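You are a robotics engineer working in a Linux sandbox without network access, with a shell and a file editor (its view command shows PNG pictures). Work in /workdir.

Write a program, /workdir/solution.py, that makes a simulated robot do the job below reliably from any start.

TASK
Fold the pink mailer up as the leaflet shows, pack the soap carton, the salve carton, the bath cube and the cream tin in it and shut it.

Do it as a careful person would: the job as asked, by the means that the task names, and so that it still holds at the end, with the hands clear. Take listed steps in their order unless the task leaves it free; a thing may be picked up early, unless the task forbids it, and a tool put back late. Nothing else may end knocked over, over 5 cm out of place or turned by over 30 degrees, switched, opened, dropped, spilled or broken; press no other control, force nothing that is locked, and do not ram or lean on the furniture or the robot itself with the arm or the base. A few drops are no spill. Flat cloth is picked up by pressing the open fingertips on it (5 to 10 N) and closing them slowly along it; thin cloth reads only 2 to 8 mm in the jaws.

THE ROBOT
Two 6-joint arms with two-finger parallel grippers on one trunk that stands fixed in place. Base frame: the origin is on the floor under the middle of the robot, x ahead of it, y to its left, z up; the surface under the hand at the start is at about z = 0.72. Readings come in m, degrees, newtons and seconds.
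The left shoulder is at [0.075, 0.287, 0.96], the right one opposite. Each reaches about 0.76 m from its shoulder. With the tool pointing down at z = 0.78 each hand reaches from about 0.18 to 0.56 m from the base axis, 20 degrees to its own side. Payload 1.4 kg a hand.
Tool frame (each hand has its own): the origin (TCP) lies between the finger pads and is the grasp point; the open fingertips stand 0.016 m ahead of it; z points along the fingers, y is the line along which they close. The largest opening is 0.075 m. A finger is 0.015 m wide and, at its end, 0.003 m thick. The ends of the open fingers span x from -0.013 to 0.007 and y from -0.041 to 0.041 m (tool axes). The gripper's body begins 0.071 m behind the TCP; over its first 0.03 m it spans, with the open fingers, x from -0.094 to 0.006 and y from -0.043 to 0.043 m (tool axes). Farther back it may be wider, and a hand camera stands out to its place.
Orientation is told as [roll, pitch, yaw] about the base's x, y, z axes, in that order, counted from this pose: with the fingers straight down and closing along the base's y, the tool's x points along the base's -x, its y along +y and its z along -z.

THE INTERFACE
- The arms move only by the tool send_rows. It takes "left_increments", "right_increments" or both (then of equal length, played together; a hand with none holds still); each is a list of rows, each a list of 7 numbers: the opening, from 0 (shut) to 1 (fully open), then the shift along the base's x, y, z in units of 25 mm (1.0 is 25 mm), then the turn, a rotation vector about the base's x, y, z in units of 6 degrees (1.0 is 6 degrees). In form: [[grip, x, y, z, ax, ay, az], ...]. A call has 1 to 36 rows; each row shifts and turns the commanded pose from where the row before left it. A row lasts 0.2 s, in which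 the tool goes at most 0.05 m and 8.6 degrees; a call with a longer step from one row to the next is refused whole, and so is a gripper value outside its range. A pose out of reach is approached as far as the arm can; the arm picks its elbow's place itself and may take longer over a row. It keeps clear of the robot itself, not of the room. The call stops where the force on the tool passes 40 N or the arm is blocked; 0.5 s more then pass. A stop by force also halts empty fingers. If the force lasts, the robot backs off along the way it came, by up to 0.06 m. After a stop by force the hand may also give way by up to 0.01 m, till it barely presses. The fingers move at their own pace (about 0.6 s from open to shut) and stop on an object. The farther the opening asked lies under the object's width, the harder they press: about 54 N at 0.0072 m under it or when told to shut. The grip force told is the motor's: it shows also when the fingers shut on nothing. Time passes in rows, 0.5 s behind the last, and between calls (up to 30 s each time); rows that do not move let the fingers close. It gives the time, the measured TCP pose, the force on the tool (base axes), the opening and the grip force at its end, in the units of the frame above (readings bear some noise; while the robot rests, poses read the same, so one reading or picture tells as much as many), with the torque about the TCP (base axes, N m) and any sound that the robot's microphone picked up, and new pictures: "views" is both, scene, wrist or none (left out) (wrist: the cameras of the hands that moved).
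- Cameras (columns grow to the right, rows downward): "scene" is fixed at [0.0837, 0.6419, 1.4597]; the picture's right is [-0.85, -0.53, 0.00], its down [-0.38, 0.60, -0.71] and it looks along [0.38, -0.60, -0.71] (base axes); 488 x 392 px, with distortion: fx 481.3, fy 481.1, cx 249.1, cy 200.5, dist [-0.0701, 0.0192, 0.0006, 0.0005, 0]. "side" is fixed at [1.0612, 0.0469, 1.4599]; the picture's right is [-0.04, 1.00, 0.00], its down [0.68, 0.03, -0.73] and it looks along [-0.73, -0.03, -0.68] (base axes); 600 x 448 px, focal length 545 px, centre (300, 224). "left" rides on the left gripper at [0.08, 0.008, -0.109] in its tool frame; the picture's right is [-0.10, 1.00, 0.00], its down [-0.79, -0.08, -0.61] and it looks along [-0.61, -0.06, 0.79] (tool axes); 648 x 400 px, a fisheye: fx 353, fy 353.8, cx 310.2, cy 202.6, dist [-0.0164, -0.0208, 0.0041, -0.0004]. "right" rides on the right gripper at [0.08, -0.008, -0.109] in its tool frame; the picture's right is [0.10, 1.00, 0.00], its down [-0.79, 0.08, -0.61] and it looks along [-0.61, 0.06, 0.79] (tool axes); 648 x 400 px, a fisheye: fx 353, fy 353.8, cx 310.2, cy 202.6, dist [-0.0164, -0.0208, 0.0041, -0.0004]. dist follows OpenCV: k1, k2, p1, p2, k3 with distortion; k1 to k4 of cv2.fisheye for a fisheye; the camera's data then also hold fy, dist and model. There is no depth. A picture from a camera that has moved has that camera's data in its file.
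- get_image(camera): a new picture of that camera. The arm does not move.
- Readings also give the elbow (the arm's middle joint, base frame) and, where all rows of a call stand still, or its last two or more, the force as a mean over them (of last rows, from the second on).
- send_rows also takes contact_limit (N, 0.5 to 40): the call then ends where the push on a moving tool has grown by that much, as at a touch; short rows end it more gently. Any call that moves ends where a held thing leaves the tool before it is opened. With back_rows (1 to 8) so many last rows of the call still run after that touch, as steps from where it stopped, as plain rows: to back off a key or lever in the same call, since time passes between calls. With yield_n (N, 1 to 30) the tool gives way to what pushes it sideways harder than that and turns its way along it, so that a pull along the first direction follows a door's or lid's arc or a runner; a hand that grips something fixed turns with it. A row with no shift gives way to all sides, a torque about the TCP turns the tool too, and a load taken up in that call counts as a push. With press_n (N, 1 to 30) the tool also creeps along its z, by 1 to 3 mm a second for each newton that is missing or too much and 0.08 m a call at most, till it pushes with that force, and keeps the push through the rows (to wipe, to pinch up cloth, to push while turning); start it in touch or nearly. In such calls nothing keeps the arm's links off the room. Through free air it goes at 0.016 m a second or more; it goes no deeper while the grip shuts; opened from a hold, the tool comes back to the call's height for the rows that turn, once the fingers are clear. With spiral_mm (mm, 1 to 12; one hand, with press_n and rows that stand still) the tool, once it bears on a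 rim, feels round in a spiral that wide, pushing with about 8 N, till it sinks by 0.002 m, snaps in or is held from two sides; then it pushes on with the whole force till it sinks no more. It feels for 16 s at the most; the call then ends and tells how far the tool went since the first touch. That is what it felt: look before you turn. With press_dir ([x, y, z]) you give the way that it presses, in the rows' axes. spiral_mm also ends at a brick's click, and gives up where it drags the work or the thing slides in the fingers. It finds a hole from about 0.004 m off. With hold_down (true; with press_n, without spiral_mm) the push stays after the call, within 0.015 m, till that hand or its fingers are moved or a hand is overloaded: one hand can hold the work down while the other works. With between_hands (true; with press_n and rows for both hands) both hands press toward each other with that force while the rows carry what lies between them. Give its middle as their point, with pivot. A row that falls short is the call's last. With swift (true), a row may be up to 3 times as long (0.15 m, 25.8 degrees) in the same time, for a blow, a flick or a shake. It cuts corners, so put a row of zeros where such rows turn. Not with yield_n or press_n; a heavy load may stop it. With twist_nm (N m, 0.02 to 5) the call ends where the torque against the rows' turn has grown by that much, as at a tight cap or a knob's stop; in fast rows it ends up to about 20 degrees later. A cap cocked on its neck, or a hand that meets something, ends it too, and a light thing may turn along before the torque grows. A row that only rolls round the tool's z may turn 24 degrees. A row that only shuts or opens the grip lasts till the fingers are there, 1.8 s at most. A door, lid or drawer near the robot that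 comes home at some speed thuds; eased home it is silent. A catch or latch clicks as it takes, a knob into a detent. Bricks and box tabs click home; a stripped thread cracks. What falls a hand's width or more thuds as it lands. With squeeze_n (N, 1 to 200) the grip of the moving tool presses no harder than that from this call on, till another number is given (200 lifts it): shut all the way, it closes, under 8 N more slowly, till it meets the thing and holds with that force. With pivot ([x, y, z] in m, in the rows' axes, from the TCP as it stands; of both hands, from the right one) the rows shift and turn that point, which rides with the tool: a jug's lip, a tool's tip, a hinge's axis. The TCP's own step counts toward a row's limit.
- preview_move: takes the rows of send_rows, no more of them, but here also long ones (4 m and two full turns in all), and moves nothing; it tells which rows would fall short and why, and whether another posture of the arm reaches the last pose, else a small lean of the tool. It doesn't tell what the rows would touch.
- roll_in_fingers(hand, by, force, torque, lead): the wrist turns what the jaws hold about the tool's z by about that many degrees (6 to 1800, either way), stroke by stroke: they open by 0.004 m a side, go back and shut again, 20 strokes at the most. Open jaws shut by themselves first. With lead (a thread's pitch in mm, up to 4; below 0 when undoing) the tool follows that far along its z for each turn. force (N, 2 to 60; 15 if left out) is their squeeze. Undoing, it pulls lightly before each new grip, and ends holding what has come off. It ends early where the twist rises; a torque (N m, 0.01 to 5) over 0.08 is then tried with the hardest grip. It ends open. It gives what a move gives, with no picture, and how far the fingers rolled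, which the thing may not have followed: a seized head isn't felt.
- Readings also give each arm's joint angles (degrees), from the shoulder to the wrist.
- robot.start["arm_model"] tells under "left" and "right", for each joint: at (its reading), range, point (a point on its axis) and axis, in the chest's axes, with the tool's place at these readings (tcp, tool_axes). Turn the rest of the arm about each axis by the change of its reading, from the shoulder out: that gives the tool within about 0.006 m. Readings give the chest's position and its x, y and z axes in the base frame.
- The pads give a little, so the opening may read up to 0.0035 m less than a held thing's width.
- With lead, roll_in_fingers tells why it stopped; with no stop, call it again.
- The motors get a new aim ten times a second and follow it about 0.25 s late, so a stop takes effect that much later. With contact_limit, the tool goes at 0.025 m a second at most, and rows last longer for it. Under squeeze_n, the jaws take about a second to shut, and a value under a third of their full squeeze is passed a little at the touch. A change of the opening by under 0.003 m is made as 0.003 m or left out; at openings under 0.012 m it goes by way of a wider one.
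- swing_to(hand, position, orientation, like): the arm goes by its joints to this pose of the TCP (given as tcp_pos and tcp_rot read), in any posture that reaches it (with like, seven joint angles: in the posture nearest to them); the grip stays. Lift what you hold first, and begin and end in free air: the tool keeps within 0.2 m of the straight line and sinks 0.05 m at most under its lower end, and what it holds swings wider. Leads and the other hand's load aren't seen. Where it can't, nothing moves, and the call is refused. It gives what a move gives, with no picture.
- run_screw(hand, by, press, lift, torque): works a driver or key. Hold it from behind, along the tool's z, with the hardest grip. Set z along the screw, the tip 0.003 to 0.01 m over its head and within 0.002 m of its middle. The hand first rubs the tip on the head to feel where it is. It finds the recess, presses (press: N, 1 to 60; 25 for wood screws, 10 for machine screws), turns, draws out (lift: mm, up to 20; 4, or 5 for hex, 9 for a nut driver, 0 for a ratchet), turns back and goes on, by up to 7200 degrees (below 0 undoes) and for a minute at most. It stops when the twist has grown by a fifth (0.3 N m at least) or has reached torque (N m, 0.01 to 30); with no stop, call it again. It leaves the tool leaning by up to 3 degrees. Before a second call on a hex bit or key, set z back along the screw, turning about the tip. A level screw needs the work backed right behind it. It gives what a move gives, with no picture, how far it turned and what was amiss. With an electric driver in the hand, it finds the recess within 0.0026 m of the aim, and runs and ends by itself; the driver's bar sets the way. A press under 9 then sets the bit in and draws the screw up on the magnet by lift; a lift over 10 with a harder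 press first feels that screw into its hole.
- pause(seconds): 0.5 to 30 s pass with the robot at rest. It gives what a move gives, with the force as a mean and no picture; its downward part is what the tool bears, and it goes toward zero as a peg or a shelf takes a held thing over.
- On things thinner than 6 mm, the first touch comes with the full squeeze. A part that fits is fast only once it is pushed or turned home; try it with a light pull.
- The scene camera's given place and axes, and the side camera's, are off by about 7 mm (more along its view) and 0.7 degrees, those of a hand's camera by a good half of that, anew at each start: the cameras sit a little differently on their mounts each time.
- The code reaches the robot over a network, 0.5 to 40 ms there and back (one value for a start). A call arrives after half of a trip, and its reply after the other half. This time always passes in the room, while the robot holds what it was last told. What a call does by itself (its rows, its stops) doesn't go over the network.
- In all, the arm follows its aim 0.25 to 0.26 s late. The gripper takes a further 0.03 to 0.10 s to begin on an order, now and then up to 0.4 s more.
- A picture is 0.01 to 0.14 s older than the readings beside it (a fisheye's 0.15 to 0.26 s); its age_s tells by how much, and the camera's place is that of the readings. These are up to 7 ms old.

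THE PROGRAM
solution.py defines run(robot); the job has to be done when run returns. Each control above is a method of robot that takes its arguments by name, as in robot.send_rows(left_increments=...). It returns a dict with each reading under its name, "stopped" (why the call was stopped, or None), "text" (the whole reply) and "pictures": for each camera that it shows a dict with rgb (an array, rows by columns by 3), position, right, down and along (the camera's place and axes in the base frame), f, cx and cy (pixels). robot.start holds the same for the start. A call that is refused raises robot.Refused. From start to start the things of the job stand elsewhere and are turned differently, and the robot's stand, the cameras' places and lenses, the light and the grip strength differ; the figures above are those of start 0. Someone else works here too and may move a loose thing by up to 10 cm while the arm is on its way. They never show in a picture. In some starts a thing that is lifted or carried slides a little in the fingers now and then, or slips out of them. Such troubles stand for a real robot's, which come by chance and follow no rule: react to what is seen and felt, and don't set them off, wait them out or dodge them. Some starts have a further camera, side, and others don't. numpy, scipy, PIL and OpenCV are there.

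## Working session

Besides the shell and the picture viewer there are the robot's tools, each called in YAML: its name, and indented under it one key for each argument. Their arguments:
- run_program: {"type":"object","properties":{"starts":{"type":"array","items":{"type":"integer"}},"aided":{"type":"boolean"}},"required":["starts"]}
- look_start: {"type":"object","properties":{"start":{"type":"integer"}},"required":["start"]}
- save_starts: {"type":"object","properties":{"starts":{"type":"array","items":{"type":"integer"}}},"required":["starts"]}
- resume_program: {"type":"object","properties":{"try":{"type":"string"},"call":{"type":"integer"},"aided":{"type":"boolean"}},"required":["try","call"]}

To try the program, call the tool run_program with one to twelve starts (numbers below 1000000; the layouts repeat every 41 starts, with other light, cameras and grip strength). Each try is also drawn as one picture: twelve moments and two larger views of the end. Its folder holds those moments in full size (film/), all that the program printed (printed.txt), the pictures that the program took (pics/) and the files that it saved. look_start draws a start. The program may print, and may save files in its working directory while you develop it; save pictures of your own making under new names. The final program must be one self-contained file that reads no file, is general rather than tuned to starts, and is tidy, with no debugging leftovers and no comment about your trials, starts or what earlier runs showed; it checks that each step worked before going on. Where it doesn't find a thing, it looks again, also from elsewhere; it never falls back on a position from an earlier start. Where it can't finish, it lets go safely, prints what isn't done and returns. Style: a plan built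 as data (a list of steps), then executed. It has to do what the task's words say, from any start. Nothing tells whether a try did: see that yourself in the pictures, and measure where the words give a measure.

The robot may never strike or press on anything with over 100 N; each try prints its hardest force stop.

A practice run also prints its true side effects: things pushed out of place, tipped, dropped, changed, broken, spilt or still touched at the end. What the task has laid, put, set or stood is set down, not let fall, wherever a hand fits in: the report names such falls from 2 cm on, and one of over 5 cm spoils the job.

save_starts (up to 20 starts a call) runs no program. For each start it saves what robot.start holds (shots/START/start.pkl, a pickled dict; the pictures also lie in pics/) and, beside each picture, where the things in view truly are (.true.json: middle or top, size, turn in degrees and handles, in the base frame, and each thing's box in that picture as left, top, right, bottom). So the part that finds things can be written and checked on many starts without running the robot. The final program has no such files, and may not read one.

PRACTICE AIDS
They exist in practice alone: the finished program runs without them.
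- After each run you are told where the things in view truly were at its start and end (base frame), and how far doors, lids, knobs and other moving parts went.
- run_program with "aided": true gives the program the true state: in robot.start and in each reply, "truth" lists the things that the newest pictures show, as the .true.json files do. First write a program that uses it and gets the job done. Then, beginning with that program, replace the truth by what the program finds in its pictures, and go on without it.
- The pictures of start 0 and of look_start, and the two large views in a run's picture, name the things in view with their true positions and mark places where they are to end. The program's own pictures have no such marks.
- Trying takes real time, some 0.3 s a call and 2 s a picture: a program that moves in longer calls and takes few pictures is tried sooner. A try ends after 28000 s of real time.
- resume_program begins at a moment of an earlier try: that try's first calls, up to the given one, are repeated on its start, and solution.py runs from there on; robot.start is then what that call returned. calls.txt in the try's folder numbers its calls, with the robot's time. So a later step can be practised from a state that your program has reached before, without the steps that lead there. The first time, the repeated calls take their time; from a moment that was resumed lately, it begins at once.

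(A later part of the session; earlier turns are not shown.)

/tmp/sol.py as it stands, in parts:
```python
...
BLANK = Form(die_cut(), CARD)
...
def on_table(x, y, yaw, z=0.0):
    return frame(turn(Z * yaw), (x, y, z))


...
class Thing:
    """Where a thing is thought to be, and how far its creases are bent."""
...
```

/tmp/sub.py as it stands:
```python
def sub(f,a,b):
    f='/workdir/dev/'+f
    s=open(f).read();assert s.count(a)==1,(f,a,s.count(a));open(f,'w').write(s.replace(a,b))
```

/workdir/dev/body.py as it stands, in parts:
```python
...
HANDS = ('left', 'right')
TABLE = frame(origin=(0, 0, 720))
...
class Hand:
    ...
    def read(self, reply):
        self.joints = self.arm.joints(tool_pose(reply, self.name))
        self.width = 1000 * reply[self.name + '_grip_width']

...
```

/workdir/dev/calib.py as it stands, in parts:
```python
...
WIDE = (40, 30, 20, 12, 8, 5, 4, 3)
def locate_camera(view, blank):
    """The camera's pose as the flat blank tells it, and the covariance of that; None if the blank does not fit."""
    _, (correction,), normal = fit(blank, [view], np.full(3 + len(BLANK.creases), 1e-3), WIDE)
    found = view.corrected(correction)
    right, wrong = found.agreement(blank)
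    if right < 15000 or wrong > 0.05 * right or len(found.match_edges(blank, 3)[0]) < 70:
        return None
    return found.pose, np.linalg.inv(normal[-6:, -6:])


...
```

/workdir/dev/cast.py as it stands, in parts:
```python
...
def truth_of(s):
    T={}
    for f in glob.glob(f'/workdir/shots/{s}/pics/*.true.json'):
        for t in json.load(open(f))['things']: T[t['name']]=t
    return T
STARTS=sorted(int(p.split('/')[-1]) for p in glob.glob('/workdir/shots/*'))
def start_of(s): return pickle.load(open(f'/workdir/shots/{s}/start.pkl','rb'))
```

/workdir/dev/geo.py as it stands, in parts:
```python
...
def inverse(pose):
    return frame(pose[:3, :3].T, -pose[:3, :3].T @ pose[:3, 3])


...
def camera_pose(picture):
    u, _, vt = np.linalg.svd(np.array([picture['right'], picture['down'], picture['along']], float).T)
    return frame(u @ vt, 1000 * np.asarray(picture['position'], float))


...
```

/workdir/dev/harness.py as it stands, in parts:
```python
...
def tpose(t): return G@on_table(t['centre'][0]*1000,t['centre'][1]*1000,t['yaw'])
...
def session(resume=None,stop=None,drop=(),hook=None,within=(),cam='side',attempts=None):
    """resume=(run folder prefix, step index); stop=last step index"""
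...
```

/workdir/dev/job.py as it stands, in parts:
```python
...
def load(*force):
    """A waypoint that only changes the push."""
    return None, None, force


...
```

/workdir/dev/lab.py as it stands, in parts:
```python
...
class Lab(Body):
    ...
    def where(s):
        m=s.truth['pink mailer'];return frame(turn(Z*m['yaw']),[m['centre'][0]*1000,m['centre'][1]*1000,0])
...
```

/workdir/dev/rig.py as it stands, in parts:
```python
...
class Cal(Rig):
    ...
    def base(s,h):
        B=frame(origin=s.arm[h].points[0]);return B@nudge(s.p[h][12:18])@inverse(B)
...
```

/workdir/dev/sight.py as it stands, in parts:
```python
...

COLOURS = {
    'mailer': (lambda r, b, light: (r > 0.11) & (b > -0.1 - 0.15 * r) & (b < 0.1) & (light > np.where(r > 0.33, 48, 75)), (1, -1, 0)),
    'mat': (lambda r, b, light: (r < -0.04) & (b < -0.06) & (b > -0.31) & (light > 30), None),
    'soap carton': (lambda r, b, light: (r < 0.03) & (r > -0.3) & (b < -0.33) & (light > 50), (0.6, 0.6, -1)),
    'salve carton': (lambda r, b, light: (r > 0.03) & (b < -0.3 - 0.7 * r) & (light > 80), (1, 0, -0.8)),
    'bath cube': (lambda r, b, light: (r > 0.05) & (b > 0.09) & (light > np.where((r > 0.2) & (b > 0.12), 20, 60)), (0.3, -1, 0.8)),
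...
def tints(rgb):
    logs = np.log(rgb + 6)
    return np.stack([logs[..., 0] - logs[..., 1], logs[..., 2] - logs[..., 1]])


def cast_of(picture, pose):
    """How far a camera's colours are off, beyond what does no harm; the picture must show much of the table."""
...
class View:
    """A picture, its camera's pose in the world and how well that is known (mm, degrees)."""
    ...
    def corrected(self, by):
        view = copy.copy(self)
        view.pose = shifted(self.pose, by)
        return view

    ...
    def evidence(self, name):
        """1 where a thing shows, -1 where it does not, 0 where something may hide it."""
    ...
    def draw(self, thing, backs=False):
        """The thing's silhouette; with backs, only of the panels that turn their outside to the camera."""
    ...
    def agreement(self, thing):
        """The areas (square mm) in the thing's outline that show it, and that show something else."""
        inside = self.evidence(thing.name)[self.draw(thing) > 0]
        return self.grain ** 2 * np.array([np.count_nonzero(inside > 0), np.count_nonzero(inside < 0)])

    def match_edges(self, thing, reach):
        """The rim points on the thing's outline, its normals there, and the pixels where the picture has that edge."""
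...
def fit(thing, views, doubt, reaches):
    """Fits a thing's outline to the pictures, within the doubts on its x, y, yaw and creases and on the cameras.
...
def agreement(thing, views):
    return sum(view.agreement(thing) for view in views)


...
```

View /tmp/m.png

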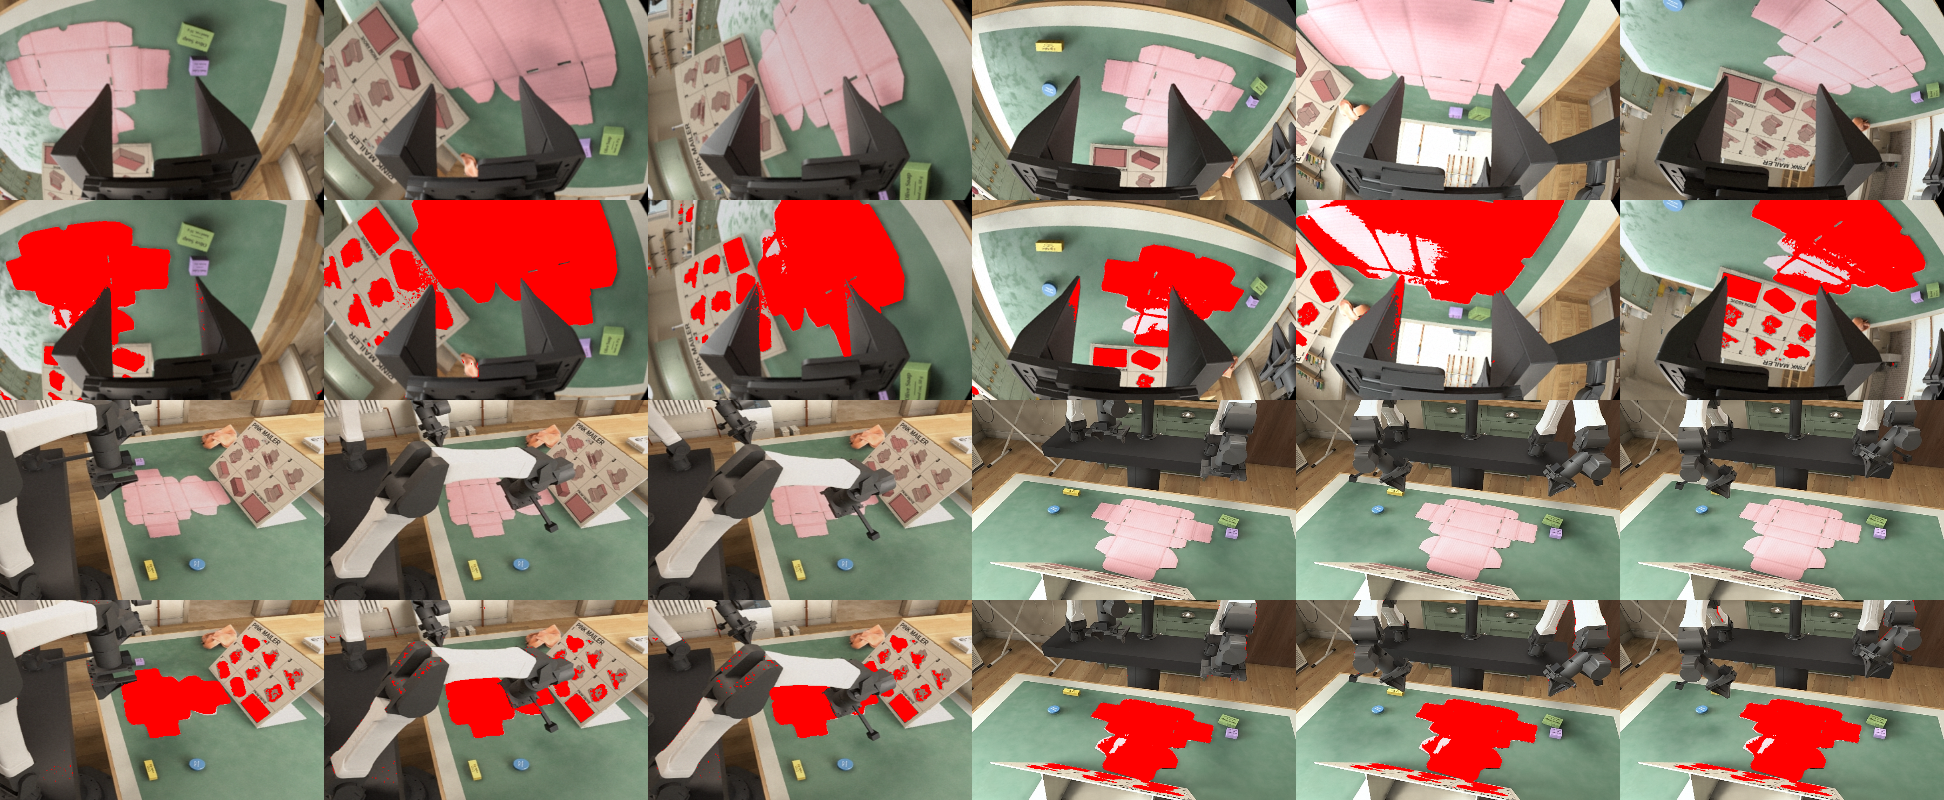

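```bash
cd /workdir/dev; cat cast.py; cat > /tmp/t.py <<'EOF'
from plan import *
import glob,json,os
from PIL import Image
def pic(f):
    d=json.load(open(f[:-4]+'.json')); d['rgb']=np.array(Image.open(f).convert('RGB')); return d
D='/workdir/runs/136_start44/pics/'
blank=Thing('mailer',BLANK,on_table(449,122,-95))
for cam in ('right','left','side'):
    p0=pic(D+f'000_{cam}.png'); cast=cast_of(p0,inverse(TABLE)@camera_pose(p0))
    F=sorted(glob.glob(D+f'*_{cam}.png'))[:14 if cam=='right' else 4]
    for f in F:
        p=pic(f); v=View(p,inverse(TABLE)@camera_pose(p),(30,5) if cam!='side' else (7,.7),cast=cast)
        _, (c,), normal = fit(blank, [v], np.full(3 + len(BLANK.creases), 1e-3), WIDE)
        v2=v.corrected(c); a=v2.agreement(blank)
        ins=cv2.erode(v2.draw(blank),np.ones((9,9)))>0
        hole=ins&(v.evidence('mailer')<0)&(v.rgb.max(-1)>170)
        soft=cv2.GaussianBlur(v.rgb,(0,0),.8); t=tints(soft)-np.float32(cast)[:,None,None]
        s=''
        if hole.sum()>50: s=f'r {np.percentile(t[0][hole],[2,50,98]).round(3)} b {np.percentile(t[1][hole],[2,50,98]).round(3)} rgb {np.median(soft[hole],0).round()} light2% {np.percentile(soft.max(-1)[hole],2):.0f}'
        print(os.path.basename(f),a.round(),round(a[1]/a[0],3),len(v2.match_edges(blank,3)[0]),s)
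EOF
python3 - < /tmp/t.py
```

```text
from an import *
import json
def truth_of(s):
    T={}
    for f in glob.glob(f'/workdir/shots/{s}/pics/*.true.json'):
        for t in json.load(open(f))['things']: T[t['name']]=t
    return T
STARTS=sorted(int(p.split('/')[-1]) for p in glob.glob('/workdir/shots/*'))
def start_of(s): return pickle.load(open(f'/workdir/shots/{s}/start.pkl','rb'))
000_right.png [55314.  8211.] 0.148 236 r [0.061 0.093 0.109] b [-0.018 -0.007  0.001] rgb [246. 224. 230.] light2% 197
002_right.png [55228.  8245.] 0.149 237 r [0.062 0.093 0.109] b [-0.019 -0.007  0.001] rgb [245. 223. 229.] light2% 196
065_right.png [28629.  4616.] 0.161 197 r [0.046 0.09  0.109] b [-0.015 -0.007  0.001] rgb [254. 232. 237.] light2% 250
067_right.png [17225.  5427.] 0.315 180 r [0.023 0.078 0.109] b [-0.017 -0.008  0.002] rgb [254. 235. 241.] light2% 252
070_right.png [45662. 15002.] 0.329 210 r [0.038 0.082 0.109] b [-0.017 -0.007  0.001] rgb [254. 233. 239.] light2% 250
072_right.png [16097. 26016.] 1.616 126 r [0.027 0.076 0.108] b [-0.018 -0.008  0.001] rgb [254. 235. 241.] light2% 252
074_right.png [25625.  4115.] 0.161 215 r [0.064 0.097 0.11 ] b [-0.016 -0.007  0.001] rgb [229. 207. 212.] light2% 226
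077_right.png [10052.  3302.] 0.329 168 r [0.061 0.095 0.109] b [-0.015 -0.007  0.001] rgb [249. 226. 232.] light2% 245
079_right.png [25127. 18335.] 0.73 114 r [0.043 0.086 0.109] b [-0.017 -0.007  0.001] rgb [254. 233. 238.] light2% 252
082_right.png [22819.  5454.] 0.239 174 r [0.051 0.091 0.109] b [-0.016 -0.008  0.001] rgb [254. 232. 237.] light2% 252
084_right.png [67626.  9281.] 0.137 197 r [0.064 0.097 0.109] b [-0.016 -0.007  0.001] rgb [247. 224. 229.] light2% 243
086_right.png [54767.  2016.] 0.037 175 r [0.087 0.103 0.11 ] b [-0.017 -0.008  0.001] rgb [229. 206. 211.] light2% 224
089_right.png [10355.  3602.] 0.348 199 r [0.064 0.095 0.109] b [-0.015 -0.007  0.001] rgb [245. 222. 228.] light2% 242
091_right.png [26140.  1441.] 0.055 174 r [0.061 0.096 0.11 ] b [-0.016 -0.004  0.004] rgb [254. 230. 237.] light2% 252
000_left.png [62283.  2408.] 0.039 260 r [0.086 0.101 0.11 ] b [0.001 0.009 0.017] rgb [225. 203. 206.] light2% 209
001_left.png [62373.  2323.] 0.037 259 r [0.088 0.101 0.11 ] b [0.001 0.009 0.016] rgb [232. 209. 211.] light2% 213
008_left.png [23632.  1031.] 0.044 154 r [0.083 0.1   0.11 ] b [0.001 0.009 0.018] rgb [212. 192. 194.] light2% 209
011_left.png [52287.   428.] 0.008 161 
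000_side.png [90449.  4855.] 0.054 292 r [0.093 0.101 0.11 ] b [0.009 0.013 0.016] rgb [247. 228. 231.] light2% 245
004_side.png [90456.  4862.] 0.054 293 r [0.094 0.102 0.11 ] b [0.008 0.013 0.016] rgb [247. 228. 231.] light2% 245
120_side.png [89758.  5643.] 0.063 289 r [0.092 0.102 0.11 ] b [0.01  0.013 0.017] rgb [247. 228. 231.] light2% 245
124_side.png [89697.  5701.] 0.064 287 r [0.092 0.102 0.11 ] b [0.009 0.013 0.017] rgb [247. 228. 231.] light2% 245
```

```bash
cd /workdir/runs; for s in 91 42 46; do echo == $s; cat 136_start$s/printed.txt; grep -n "pause\|swing" 136_start$s/calls.txt | tr '\n' ';'; echo; ls 136_start$s/film; done
```

```text
== 91
fold the right side wall: the tabs do not click
fold the right side wall: the tabs do not click
fold the right side wall: the inner wall does not go down
fold the right side wall: the tabs do not click
Stopped: could not fold the right side wall. Not done: fold the right side wall, fold the left side wall, pack the soap carton, pack the salve carton, pack the bath cube, pack the cream tin, shut the lid.
110:110 246.9 s pause;190:190 392.1 s pause;306:306 635.4 s pause;356:356 744.0 s swing_to;358:358 749.8 s swing_to;448:448 914.5 s swing_to;450:450 921.2 s swing_to;
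00_0s.png
01_81s.png
02_182s.png
03_301s.png
04_433s.png
05_532s.png
06_568s.png
07_697s.png
08_850s.png
09_908s.png
10_938s.png
11_1025s.png
== 42
fold the right side wall: the tabs do not click
fold the right side wall: the tabs do not click
shut the lid: the lid is at 81 degrees
123:123 251.4 s pause;204:204 407.1 s pause;320:320 651.0 s pause;479:479 976.5 s pause;697:697 1330.7 s pause;717:717 1354.5 s pause;
00_0s.png
01_256s.png
02_462s.png
03_756s.png
04_922s.png
05_1062s.png
06_1114s.png
07_1174s.png
08_1208s.png
09_1253s.png
10_1346s.png
11_1363s.png
== 46
fold the right side wall: the tabs do not click
113:113 220.6 s pause;193:193 367.3 s pause;309:309 606.7 s pause;417:417 839.3 s pause;639:639 1182.9 s pause;
00_0s.png
01_158s.png
02_399s.png
03_540s.png
04_783s.png
05_907s.png
06_946s.png
07_994s.png
08_1053s.png
09_1078s.png
10_1190s.png
11_1198s.png
```

```bash
cd /workdir/runs; ls -ld --time-style=full-iso 136_* | awk '{print $7,$9}'; ls -l --time-style=full-iso 136_start91/calls.txt 136_start44/calls.txt 136_start56/calls.txt 136_start82/calls.txt| awk '{print $7,$9}'; sed -n 296,372p 136_start91/calls.txt | tr '\n' ';'; cd 136_start91/pics; ls *png | awk -F_ '$1>=290' | tr '\n' ' '; cat /workdir/dev/harness.py
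```

```text
11:31:40.889556932 136_start42
10:58:55.913645177 136_start44
11:25:48.601572753 136_start46
11:22:42.553581108 136_start47
11:25:11.065574439 136_start49
11:24:22.117576637 136_start51
11:24:50.937575343 136_start52
11:27:04.537569343 136_start54
11:24:33.825576111 136_start55
11:24:07.061577313 136_start56
11:21:06.281585432 136_start82
11:16:27.409597956 136_start91
00:00:00.000000000 136_start44/calls.txt
00:00:00.000000000 136_start56/calls.txt
00:00:00.000000000 136_start82/calls.txt
00:00:00.000000000 136_start91/calls.txt
296 613.2 s send_rows;297 616.8 s send_rows;298 616.9 s get_image;299 617.0 s get_image;300 617.0 s get_image;301 620.4 s send_rows;302 622.5 s send_rows;303 623.9 s send_rows;304 626.0 s send_rows;305 630.9 s send_rows;306 635.4 s pause;307 637.5 s send_rows;308 640.6 s send_rows;309 645.8 s send_rows;310 650.8 s send_rows;311 653.1 s send_rows;312 655.1 s send_rows;313 661.4 s send_rows;314 661.4 s get_image;315 661.5 s get_image;316 661.5 s get_image;317 664.1 s send_rows;318 668.4 s send_rows;319 671.1 s send_rows;320 674.5 s send_rows;321 675.9 s send_rows;322 677.8 s send_rows;323 680.1 s send_rows;324 681.1 s send_rows;325 682.0 s send_rows;326 683.5 s send_rows;327 685.7 s send_rows;328 688.4 s send_rows;329 690.2 s send_rows;330 692.0 s send_rows;331 694.3 s send_rows;332 695.5 s send_rows;333 696.8 s send_rows;334 699.8 s send_rows;335 701.3 s send_rows;336 703.1 s send_rows;337 705.4 s send_rows;338 706.6 s send_rows;339 707.9 s send_rows;340 710.9 s send_rows;341 712.8 s send_rows;342 714.5 s send_rows;343 716.9 s send_rows;344 718.0 s send_rows;345 719.4 s send_rows;346 722.3 s send_rows;347 723.5 s send_rows;348 724.8 s send_rows;349 727.4 s send_rows;350 728.8 s send_rows;351 730.5 s send_rows;352 731.9 s send_rows;353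 734.4 s send_rows;354 735.8 s send_rows;355 743.2 s send_rows;356 744.0 s swing_to;357 749.1 s send_rows;358 749.8 s swing_to;359 749.9 s get_image;360 749.9 s get_image;361 750.0 s get_image;362 750.1 s get_image;363 751.1 s get_image;364 751.2 s get_image;365 751.3 s get_image;366 751.4 s get_image;367 760.6 s send_rows;368 761.7 s send_rows;369 761.8 s get_image;370 761.9 s get_image;371 761.9 s get_image;372 764.5 s send_rows;290_scene.png 291_side.png 299_left.png 300_right.png 301_scene.png 302_side.png 304_right.png 305_scene.png 306_side.png 314_left.png 315_right.png 316_scene.png 317_side.png 319_right.png 320_scene.png 321_side.png 327_right.png 328_scene.png 329_side.png 344_left.png 345_scene.png 346_side.png 391_left.png 392_right.png 393_scene.png 394_side.png 395_left.png 396_right.png 397_scene.png 398_side.png 401_left.png 402_scene.png 403_side.png 444_left.png 445_right.png 446_scene.png 447_side.png 448_left.png 449_right.png 450_scene.png 451_side.png 454_left.png 455_scene.png 456_side.png 486_left.png 487_right.png 488_scene.png 489_side.png 492_left.png 493_right.png 494_scene.png 495_side.png 498_left.png 499_scene.png 500_side.png 540_left.png 541_right.png 542_scene.png 543_side.png # development harness: logs, saves states, resumes
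import plan as P, job as J
from plan import *
import pickle,time,os,traceback,sys
np.set_printoptions(precision=1,suppress=True,linewidth=190)
def tname(k):
    k=k[12:];return k.replace('wall top','top').replace('lid wing','wing').replace(' flap','').replace(' wall','')
def short(k): return ''.join(w[0].upper() for w in k.split()[:-1])+k.split()[-1]
G=np.eye(4)
def tpose(t): return G@on_table(t['centre'][0]*1000,t['centre'][1]*1000,t['yaw'])
def diff(a,b): return np.r_[(a-b)[:2,3],wrap(yaw_of(a)-yaw_of(b),90)]
def xy(a): return np.r_[a[:2,3],yaw_of(a)].round()
class Spy:
    def __init__(s,robot,n=0,drop=()):
        s.robot,s.n,s.truth,s.fresh,s.Refused,s.drop=robot,n,{},{},robot.Refused,drop
        s.start=dict(robot.start);s.start['pictures']={k:v for k,v in robot.start.get('pictures',{}).items() if k not in drop}
        s.t=robot.start.get('t',0);s.note(robot.start);s.log=[];s.job=None;s.pics=0
    def note(s,r):
        s.t=r.get('t',s.t)
        for t in r.get('truth') or []: s.truth[t['name']]=t;s.fresh[t['name']]=s.n
    peek=0;shown={};within={}
    def send_rows(s,**k):
        call=s.__getattr__('send_rows');keys=[x for x in k if x.endswith('_increments')];n=len(k[keys[0]])
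        where=[x.name for x in traceback.extract_stack()]
        s.peek=next((s.within[w] for w in where[::-1] if w in s.within),0)
        if not s.peek or 'travel' in where: return call(**k)
        heard=None
        for a in range(0,n,s.peek):
            r=call(**dict(k,**{x:k[x][a:a+s.peek] for x in keys}));heard=r.get('heard') or heard
            o=f"    {s.n} {s.log[-1]['where'].split('/')[-1]} {min(n,a+s.peek)}/{n}"
            [s.get_image(camera=c) for c in s.cam.split()];m=s.truth.get('pink mailer');M=s.job.mailer.pose
            for x in keys:
                h=copy.copy(s.job.body.hands[x.split('_')[0]]);h.read(r);mi=np.diag([h.side,1,1,1])
                o+=f" {h.name[0]} {(mi@inverse(M)@h.pose)[:3,3]} w {h.width:.1f}"+(f" N {r[h.name+'_grasp_force']:.0f}" if r[h.name+'_grasp_force']>2 else '')
            if m:
                D=inverse(M)@tpose(m);D=np.r_[D[:2,3],yaw_of(D)]
                if np.abs(D-s.shown.get('box',0)).max()>1.5: o+=f' BOX {D.round()}';s.shown['box']=D
                if m['tilt']>1: o+=f" tilt {m['tilt']}"
            ch={c:v for c,v in s.angles().items() if abs(v-s.shown.get(c,0))>=(1 if c.endswith(("top","front","back","outer")) else 2)};s.shown.update(ch)
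            print(o,*[f'{short(c)} {v:.0f}' for c,v in ch.items()])
            if r['stopped']:
                r=dict(r,stopped=re.sub(r'row (\d+)',lambda m:f'row {int(m[1])+a}',r['stopped']));break
        return dict(r,heard=heard) if heard else r
    def __getattr__(s,name):
        def call(**k):
            r=getattr(s.robot,name)(**k);s.n+=1;s.note(r);s.pics+=len(r.get('pictures',{}))
            f=[x for x in traceback.extract_stack() if x.filename.endswith(('folds.py','plan.py'))]
            where='/'.join(f'{x.name}:{x.lineno}' for x in f[-2:])
            s.log.append(dict({a:b for a,b in r.items() if a not in('pictures','text')},n=s.n,call=name,where=where,args=k,
                M=s.job.mailer and s.job.mailer.pose,goal={h.name:(h.goal,h.force,h.aim,h.wanted,h.way,h.opening) for h in s.job.body.hands.values()},A=s.job.mailer and s.job.mailer.angles))
            for x in r:
                if not x.startswith(('left','right','chest')) and x not in ('t','text','truth','pictures','stops so far') and not x.startswith('stopped ') and r[x]: print(f'   !! {s.n} {where} {x}: {str(r[x])[:90]}')
            return r
        return call
    def show(s,tag,side,names,cams='scene side left right'):
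        [s.get_image(camera=c) for c in cams.split() if c in s.start['pictures']];job=s.job;F={tname(k):s.n-v for k,v in s.fresh.items()};A=s.angles()
        m=s.truth['pink mailer'];D=inverse(job.mailer.pose)@tpose(m)
        print('   ',s.n,tag,*[f'{short(k)} {A[k]}'+('' if F.get(k,0)<len(cams.split()) else '?') for k in map(side.crease,names)],'w',round(side.hand.width,1),round(job.body.reply[side.name+'_grasp_force']),(side.mirror@inverse(job.mailer.pose)@side.hand.pose)[:3,3],'box',xy(D),m['tilt'])
    def angles(s):
        A={tname(k):t['now'] for k,t in s.truth.items() if 'now' in t}
        m=s.truth.get('pink mailer')
        for k,t in s.truth.items():
            if m and k.endswith(' ear') and 'axis' in t and s.n-s.fresh.get(k,-9)<4 and abs(t['axis'][2])>0.85:
                a=on_table(0,0,m['yaw'])[:3,:3].T@np.array(t['axis']);a*=np.sign(a[2]);w='back' if 'back' in k else 'front'
                A[w]=round(90-math.degrees(math.asin(a[1]))*(1 if w=='back' else -1),1)
        return A
def pack_view(v):
    p=dict(v.picture);p['rgb']=cv2.imencode('.png',p['rgb'])[1].tobytes();return dict(picture=p,pose=v.pose,doubt=v.doubt,balls=v.balls,hand=v.hand and v.hand.name,cast=v.cast)
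def unpack_view(d):
    p=dict(d['picture']);p['rgb']=cv2.imdecode(np.frombuffer(p['rgb'],np.uint8),1);return View(p,d['pose'],d['doubt'],d['balls'],d['hand'],d.get('cast',(0,0)))
def lite(t): return t and (t.name,t.pose,t.angles,FORMS.get(t.name,(BLANK,)).index(t.form))
def heavy(t): return t and Thing(t[0],FORMS.get(t[0],(BLANK,))[t[3] if len(t)>3 else 0],t[1],t[2])
def state_of(job):
    d=dict(job.__dict__);d.pop('robot');b=copy.copy(job.body);b.robot=None;b.reply=None;d['body']=b
    d['packed']=[lite(i) for i in job.packed];d['mailer']=lite(job.mailer);d['items']={k:lite(v) for k,v in job.items.items()};return d
def job_of(d,robot):
    job=Job.__new__(Job);job.fallen=set();job.casts=collections.defaultdict(lambda:(0,0));job.__dict__.update(d);job.robot=job.body.robot=robot
    job.mailer=heavy(d['mailer']);job.items={k:heavy(v) for k,v in d['items'].items()}
    job.packed=[heavy(k) if isinstance(k,tuple) else job.items[k].changed(inverse(job.mailer.pose)@job.items.pop(k).pose) for k in d['packed']];return job
def instrument(spy):
    os.makedirs('looks',exist_ok=True);last={}
    init=View.__init__
    def vinit(s,picture,pose,doubt,balls=(),hand=None,cast=(0,0)): init(s,picture,pose,doubt,balls,hand,cast);s.balls=balls;s.cast=cast
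    View.__init__=vinit
    views0=Job.views;seen={}
    def views(s,hands): seen['v']=views0(s,hands);return seen['v']
    Job.views=views
    look0=Job.look
    def look(s,hands,loose=None,*a,**k):
        loose=loose or {};before=s.mailer;t0=time.process_time()
        try: return look0(s,hands,loose,*a,**k)
        finally:
            A=spy.angles();m=spy.truth.get('pink mailer')
            pickle.dump(dict(views=[pack_view(v) for v in seen['v']],before=lite(before),after=lite(s.mailer),loose=loose,truth=spy.truth,G=G),open(f'looks/{spy.n:04d}.pkl','wb'))
            o=f'  {spy.n} look {"".join(h.name[0] for h in hands)} at {xy(s.mailer.pose)} moved {diff(s.mailer.pose,before.pose)}'
            if m: o+=f' ERR {diff(s.mailer.pose,tpose(m))}'+(f' tilt {m["tilt"]}' if m['tilt']>1 else '')
            o+=''.join(f' {short(c)} {s.mailer.angles[c]:.0f}'+(f'({A[c]:.0f})' if c in A else '') for c in loose)
            ch={c:a for c,a in A.items() if abs(a-last.get(c,0))>=5 and c not in loose};last.update(ch);last.update({c:A[c] for c in loose if c in A})
            if ch: o+=' |'+''.join(f' {short(c)} {a:.0f}~{s.mailer.angles[c]:.0f}' for c,a in ch.items())
            print(o)
    Job.look=look
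    find0=Job.find_item;count=itertools.count()
    def find(s,k,views,allowed):
        it=find0(s,k,views,allowed)
        if spy.n>70:
            pickle.dump(dict(views=[pack_view(v) for v in views],before=lite(s.mailer),truth=spy.truth,G=G,name=k,allowed=allowed),open(f'looks/item{spy.n:04d}_{next(count)}.pkl','wb'))
            t=spy.truth[k];print(f'  {spy.n} find {k[:4]} {len(views)}v',f"{xy(inverse(s.mailer.pose)@it.pose)}f{lite(it)[3]} ERR{diff(it.pose,tpose(t))} z{t['centre'][2]*1000-720:.0f}" if it else 'NONE')
        return it
    Job.find_item=find
    tray0=Job.view_tray
    def tray(s,hand,x):
        v=tray0(s,hand,x);pickle.dump(dict(views=[pack_view(v)],before=lite(s.mailer),truth=spy.truth,G=G),open(f'looks/tray{spy.n:04d}.pkl','wb'))
        m=tpose(spy.truth['pink mailer'])
        print(f'  {spy.n} tray',*[f"{k[:4]} {v.agreement(i).round()} at {xy(inverse(m)@tpose(spy.truth[k]))} z{spy.truth[k]['centre'][2]*1000-720:.0f}" for k,i in s.items.items() if in_tray(s,i)])
        return v
    Job.view_tray=tray
    def loud(name):
        f=getattr(P,name)
        def g(job,*a,**k):
            print(f'  {spy.n} {name}',*[xy(x) if np.shape(x)==(4,4) else getattr(x,'name',x) for x in a if np.ndim(x)==0 or np.shape(x)==(4,4)])
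            return f(job,*a,**k)
        setattr(P,name,g)
    for n in ('drag','set_aside'): loud(n)
def session(resume=None,stop=None,drop=(),hook=None,within=(),cam='side',attempts=None):
    """resume=(run folder prefix, step index); stop=last step index"""
    def run(robot):
        import glob
        t0=time.time();index=0;plan=None;real=sys.stdout;sys.stdout=open('out.txt','w',buffering=1)
        if resume:
            cands=[(pickle.load(open(f'/workdir/runs/{a}/state_{b:02d}.pkl','rb')),a,b) for a,b in (resume if isinstance(resume,list) else [resume])]
            S,a,index=min(cands,key=lambda c:sum(np.abs(h.arm.joints(tool_pose(robot.start,h.name))-h.joints).sum() for h in c[0]['job']['body'].hands.values()));print('resumed',a,index)
            spy=Spy(robot,S['n'],drop);spy.truth=S['truth'];G[:]=S.get('G',G);job=job_of(S['job'],spy)
            spy.start['pictures']=S['lenses'];spy.job=job;instrument(spy)
            plan=rebuild(job,S['plan'])
        else:
            spy=Spy(robot,0,drop);job=Job(spy);spy.job=job;instrument(spy)
        spy.within,spy.cam=dict(within),cam
        if attempts: P.ATTEMPTS=attempts
        try:
            if not resume:
                plan=prepare(job);m=spy.truth.get('pink mailer')
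                print('bearings',spy.n,round(spy.t),xy(job.mailer.pose),m and diff(job.mailer.pose,tpose(m)),'table',job.near,job.far,job.right,job.left,list(job.fixed))
                if m: G[:]=job.mailer.pose@inverse(tpose(m))
                print('  items',*[f'{xy(i.pose)}'+(f'{diff(i.pose,tpose(spy.truth[k]))}' if k in spy.truth else '') for k,i in job.items.items()])
                print('  plan',*[f'{xy(st.stance)} {st.steps[0].side}' for st,sp in plan if sp is st.steps[0]])
            if hook: return hook(job,plan,spy)
            while index<len(plan) and (stop is None or index<=stop):
                save(job,spy,plan,index)
                print(f'[{index}] call {spy.n} t {spy.t:.0f} real {time.time()-t0:.0f}: {plan[index][1].title} ({plan[index][1].side})')
                carry_out(job,*plan[index]);index+=1
            save(job,spy,plan,index)
        except Trouble as e: print('STOPPED',e);job.let_go()
        except Exception: traceback.print_exc(file=sys.stdout)
        finally:
            pickle.dump(spy.log,open('log.pkl','wb'));print(f'end [{index}] call {spy.n} t {spy.t:.0f} real {time.time()-t0:.0f} cpu {time.process_time():.0f} pics {spy.pics}')
            sys.stdout=real;print(*[l for l in open('out.txt') if not l.startswith((' ','[','bear'))][-6:],sep='')
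    return run
def midway(cases,within=(),cam='side scene',drop=()):
    """cases: (run folder, step index, call, function(job, plan, spy))"""
    def run(robot):
        real=sys.stdout;sys.stdout=open('out.txt','w',buffering=1);t0=time.time();best=[]
        for a,index,call,fn in cases:
            S=pickle.load(open(f'/workdir/runs/{a}/state_{index:02d}.pkl','rb'));L=pickle.load(open(f'/workdir/runs/{a}/log.pkl','rb'))
            e=next(x for x in L if x['n']==call);r=next(x for x in L[::-1] if x['n']<=call and 'left_tcp_pos' in x)
            best.append((sum(np.abs(np.subtract(r[k],robot.start[k])).sum() for k in ('left_tcp_pos','right_tcp_pos'))+abs(r['t']-robot.start['t'])/1e3,a,call,fn,S,e))
        _,a,call,fn,S,e=min(best,key=lambda b:b[0]);print('midway',a,call)
        spy=Spy(robot,call,drop);spy.truth=S['truth'];G[:]=S['G'];job=job_of(S['job'],spy);spy.start['pictures']=S['lenses'];spy.job=job;instrument(spy)
        spy.within,spy.cam=dict(within),cam;job.mailer=job.mailer.changed(e['M'],e['A']);job.watching={}
        for n,h in job.body.hands.items(): h.goal,h.force,h.aim,h.wanted,h.way,h.opening=e['goal'][n]
        job.body.take(robot.start)
        try: fn(job,rebuild(job,S['plan']),spy)
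        except Trouble as e: print('STOPPED',e)
        except Exception: traceback.print_exc(file=sys.stdout)
        finally:
            pickle.dump(spy.log,open('log.pkl','wb'));print(f'end call {spy.n} t {spy.t:.0f} real {time.time()-t0:.0f}')
            sys.stdout=real;print(*[l[:200] for l in open('out.txt')][-60:],sep='')
    return run
def save(job,spy,plan,index):
    lenses={k:{a:b for a,b in p.items() if a!='rgb'} for k,p in spy.start['pictures'].items()}
    pickle.dump(dict(job=state_of(job),n=spy.n,G=G,truth=spy.truth,lenses=lenses,plan=[(st.stance,sp.title,sp.side) for st,sp in plan]),open(f'state_{index:02d}.pkl','wb'))
def rebuild(job,saved):
    out=[];k=0;job=copy.copy(job);job.items={i.name:i.changed(job.mailer.pose@i.pose) for i in job.packed}|job.items
    for ways in stage_options(job):
        steps=next((w for w in ways if w[0].side==saved[k][2]),ways[0]);st=Stage(saved[k][0],steps);out+=[(st,s) for s in steps];k+=len(steps)
    return out
```

View /workdir/runs/136_start91/film.png

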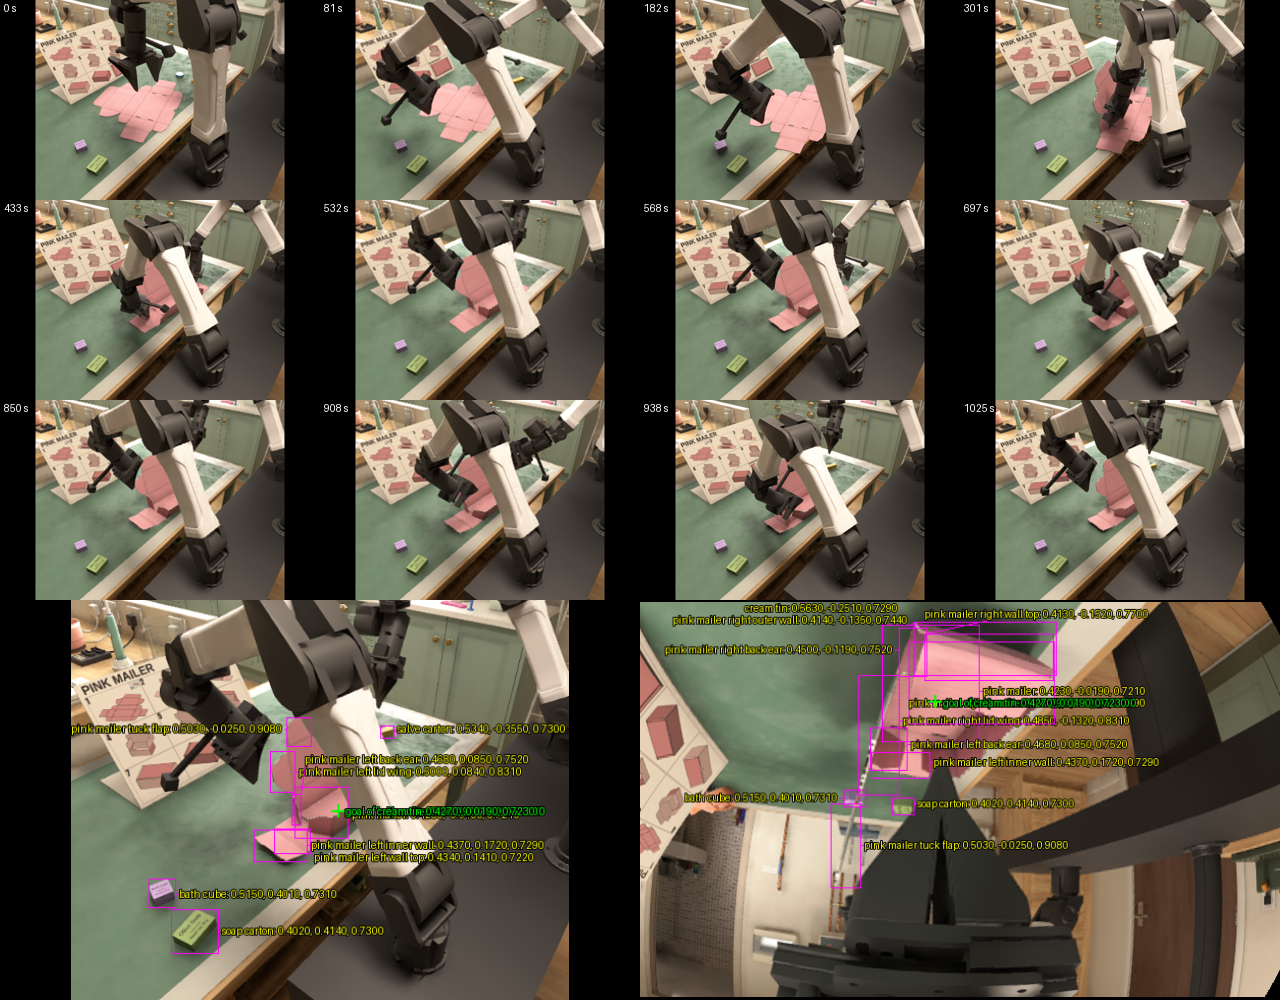

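```bash
cd /workdir/dev; cat > /tmp/t.py <<'EOF'
from cast import *
import sight as S
from PIL import Image
def pic(f):
    d=json.load(open(f[:-4]+'.json')); d['rgb']=np.array(Image.open(f).convert('RGB')); return d
old=COLOURS['mailer']
def make(rr,ll,bb): return (lambda r,b,light:(r>np.where((light>ll)&(b>bb),rr,0.11))&(b>-0.1-0.15*r)&(b<0.1)&(light>np.where(r>0.33,48,75)),(1,-1,0))
opts={'old':old,'a':make(0.05,190,-0.035),'b':make(0.03,190,-0.035)}
res={k:[] for k in opts}
for s in STARTS[::2]:
    d=start_of(s);T=truth_of(s);blank=Thing('mailer',BLANK,tpose(T['pink mailer']))
    for cam,p in d['pictures'].items():
        pose=inverse(TABLE)@camera_pose(p);cast=cast_of(p,pose);base=None
        for k,o in opts.items():
            COLOURS['mailer']=o
            v=View(p,pose,(30,5) if cam in HANDS else (7,.7),cast=cast)
            _,(c,),_=fit(blank,[v],np.full(3+len(BLANK.creases),1e-3),WIDE);v=v.corrected(c);a=v.agreement(blank)
            if base is None: base=c,v.masks['mailer'],cv2.dilate(v.draw(blank),np.ones((7,7)))==0
            res[k].append((s,cam in HANDS,a[1]/max(a[0],1),np.abs(c-base[0])[:3].max(),(v.masks['mailer']&~base[1]&base[2]).sum()))
for k,r in res.items():
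    r=np.array(r,float);h=r[:,1]>0
    print(k,'wrong/right hands',np.percentile(r[h,2],[50,90,97,100]).round(3).tolist(),'shift',np.percentile(r[:,3],[50,90,100]).round(2).tolist(),'extra px',np.percentile(r[:,4],[50,90,100]).tolist())
D='/workdir/runs/136_start44/pics/';blank=Thing('mailer',BLANK,on_table(449,122,-95))
p0=pic(D+'000_right.png'); cast=cast_of(p0,inverse(TABLE)@camera_pose(p0))
for k,o in opts.items():
    COLOURS['mailer']=o;out=[]
    for f in sorted(glob.glob(D+'*_right.png'))[:16]:
        p=pic(f); v=View(p,inverse(TABLE)@camera_pose(p),(30,5),cast=cast)
        _,(c,),_=fit(blank,[v],np.full(3+len(BLANK.creases),1e-3),WIDE);a=v.corrected(c).agreement(blank);out.append(round(a[1]/a[0],3))
    print(k,*out)
EOF
time timeout 400 python3 - < /tmp/t.py
```

```text
old wrong/right hands [0.009, 0.015, 0.02, 0.035] shift [0.0, 0.0, 0.0] extra px [0.0, 0.0, 0.0]
a wrong/right hands [0.009, 0.014, 0.019, 0.024] shift [0.0, 0.0, 0.36] extra px [0.0, 16.0, 86.0]
b wrong/right hands [0.009, 0.014, 0.019, 0.024] shift [0.0, 0.0, 0.34] extra px [0.0, 46.099999999999994, 2685.0]
old 0.148 0.149 0.161 0.315 0.329 1.616 0.161 0.329 0.73 0.239 0.137 0.037 0.348 0.055 0.089 0.749
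a 0.044 0.044 0.027 0.04 0.052 0.137 0.027 0.019 0.066 0.025 0.016 0.015 0.024 0.022 0.023 0.036
b 0.044 0.043 0.021 0.023 0.03 0.037 0.026 0.019 0.044 0.021 0.016 0.015 0.023 0.022 0.022 0.027
real	0m52.450s
user	0m50.728s
sys	0m1.649s
```

```bash
cd /workdir/dev; cat > /tmp/t.py <<'EOF'
exec(open('/tmp/sub.py').read())
sub('sight.py','''COLOURS = {
    'mailer': (lambda r, b, light: (r > 0.11) & (b > -0.1 - 0.15 * r) & (b < 0.1) & (light > np.where(r > 0.33, 48, 75)), (1, -1, 0)),
''','''
def pink(r, b, light):
    """The mailer's colour, which strong light washes out."""
    least = np.where(b > -0.035, np.interp(light, (185, 195, 240, 250), (0.11, 0.05, 0.05, 0.02)), 0.11)
    return (r > least) & (b > -0.1 - 0.15 * r) & (b < 0.1) & (light > np.where(r > 0.33, 48, 75))


COLOURS = {
    'mailer': (pink, (1, -1, 0)),
''')
sub('calib.py','wrong > 0.05 * right','wrong > 0.07 * right')
EOF
python3 - < /tmp/t.py; cat > ../solution.py <<'EOF'
import sys; sys.path.insert(0,'/workdir/dev')
from harness import *
def run(robot):
    session(attempts=2,stop=6,within=dict(press_tabs=36,gather=36,roll_in=36,squeeze=36,bear_on_ears=36,lean_in=36),cam='side scene right')(robot)
EOF
python3 -c "import harness"
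```

```text
(no output)
```

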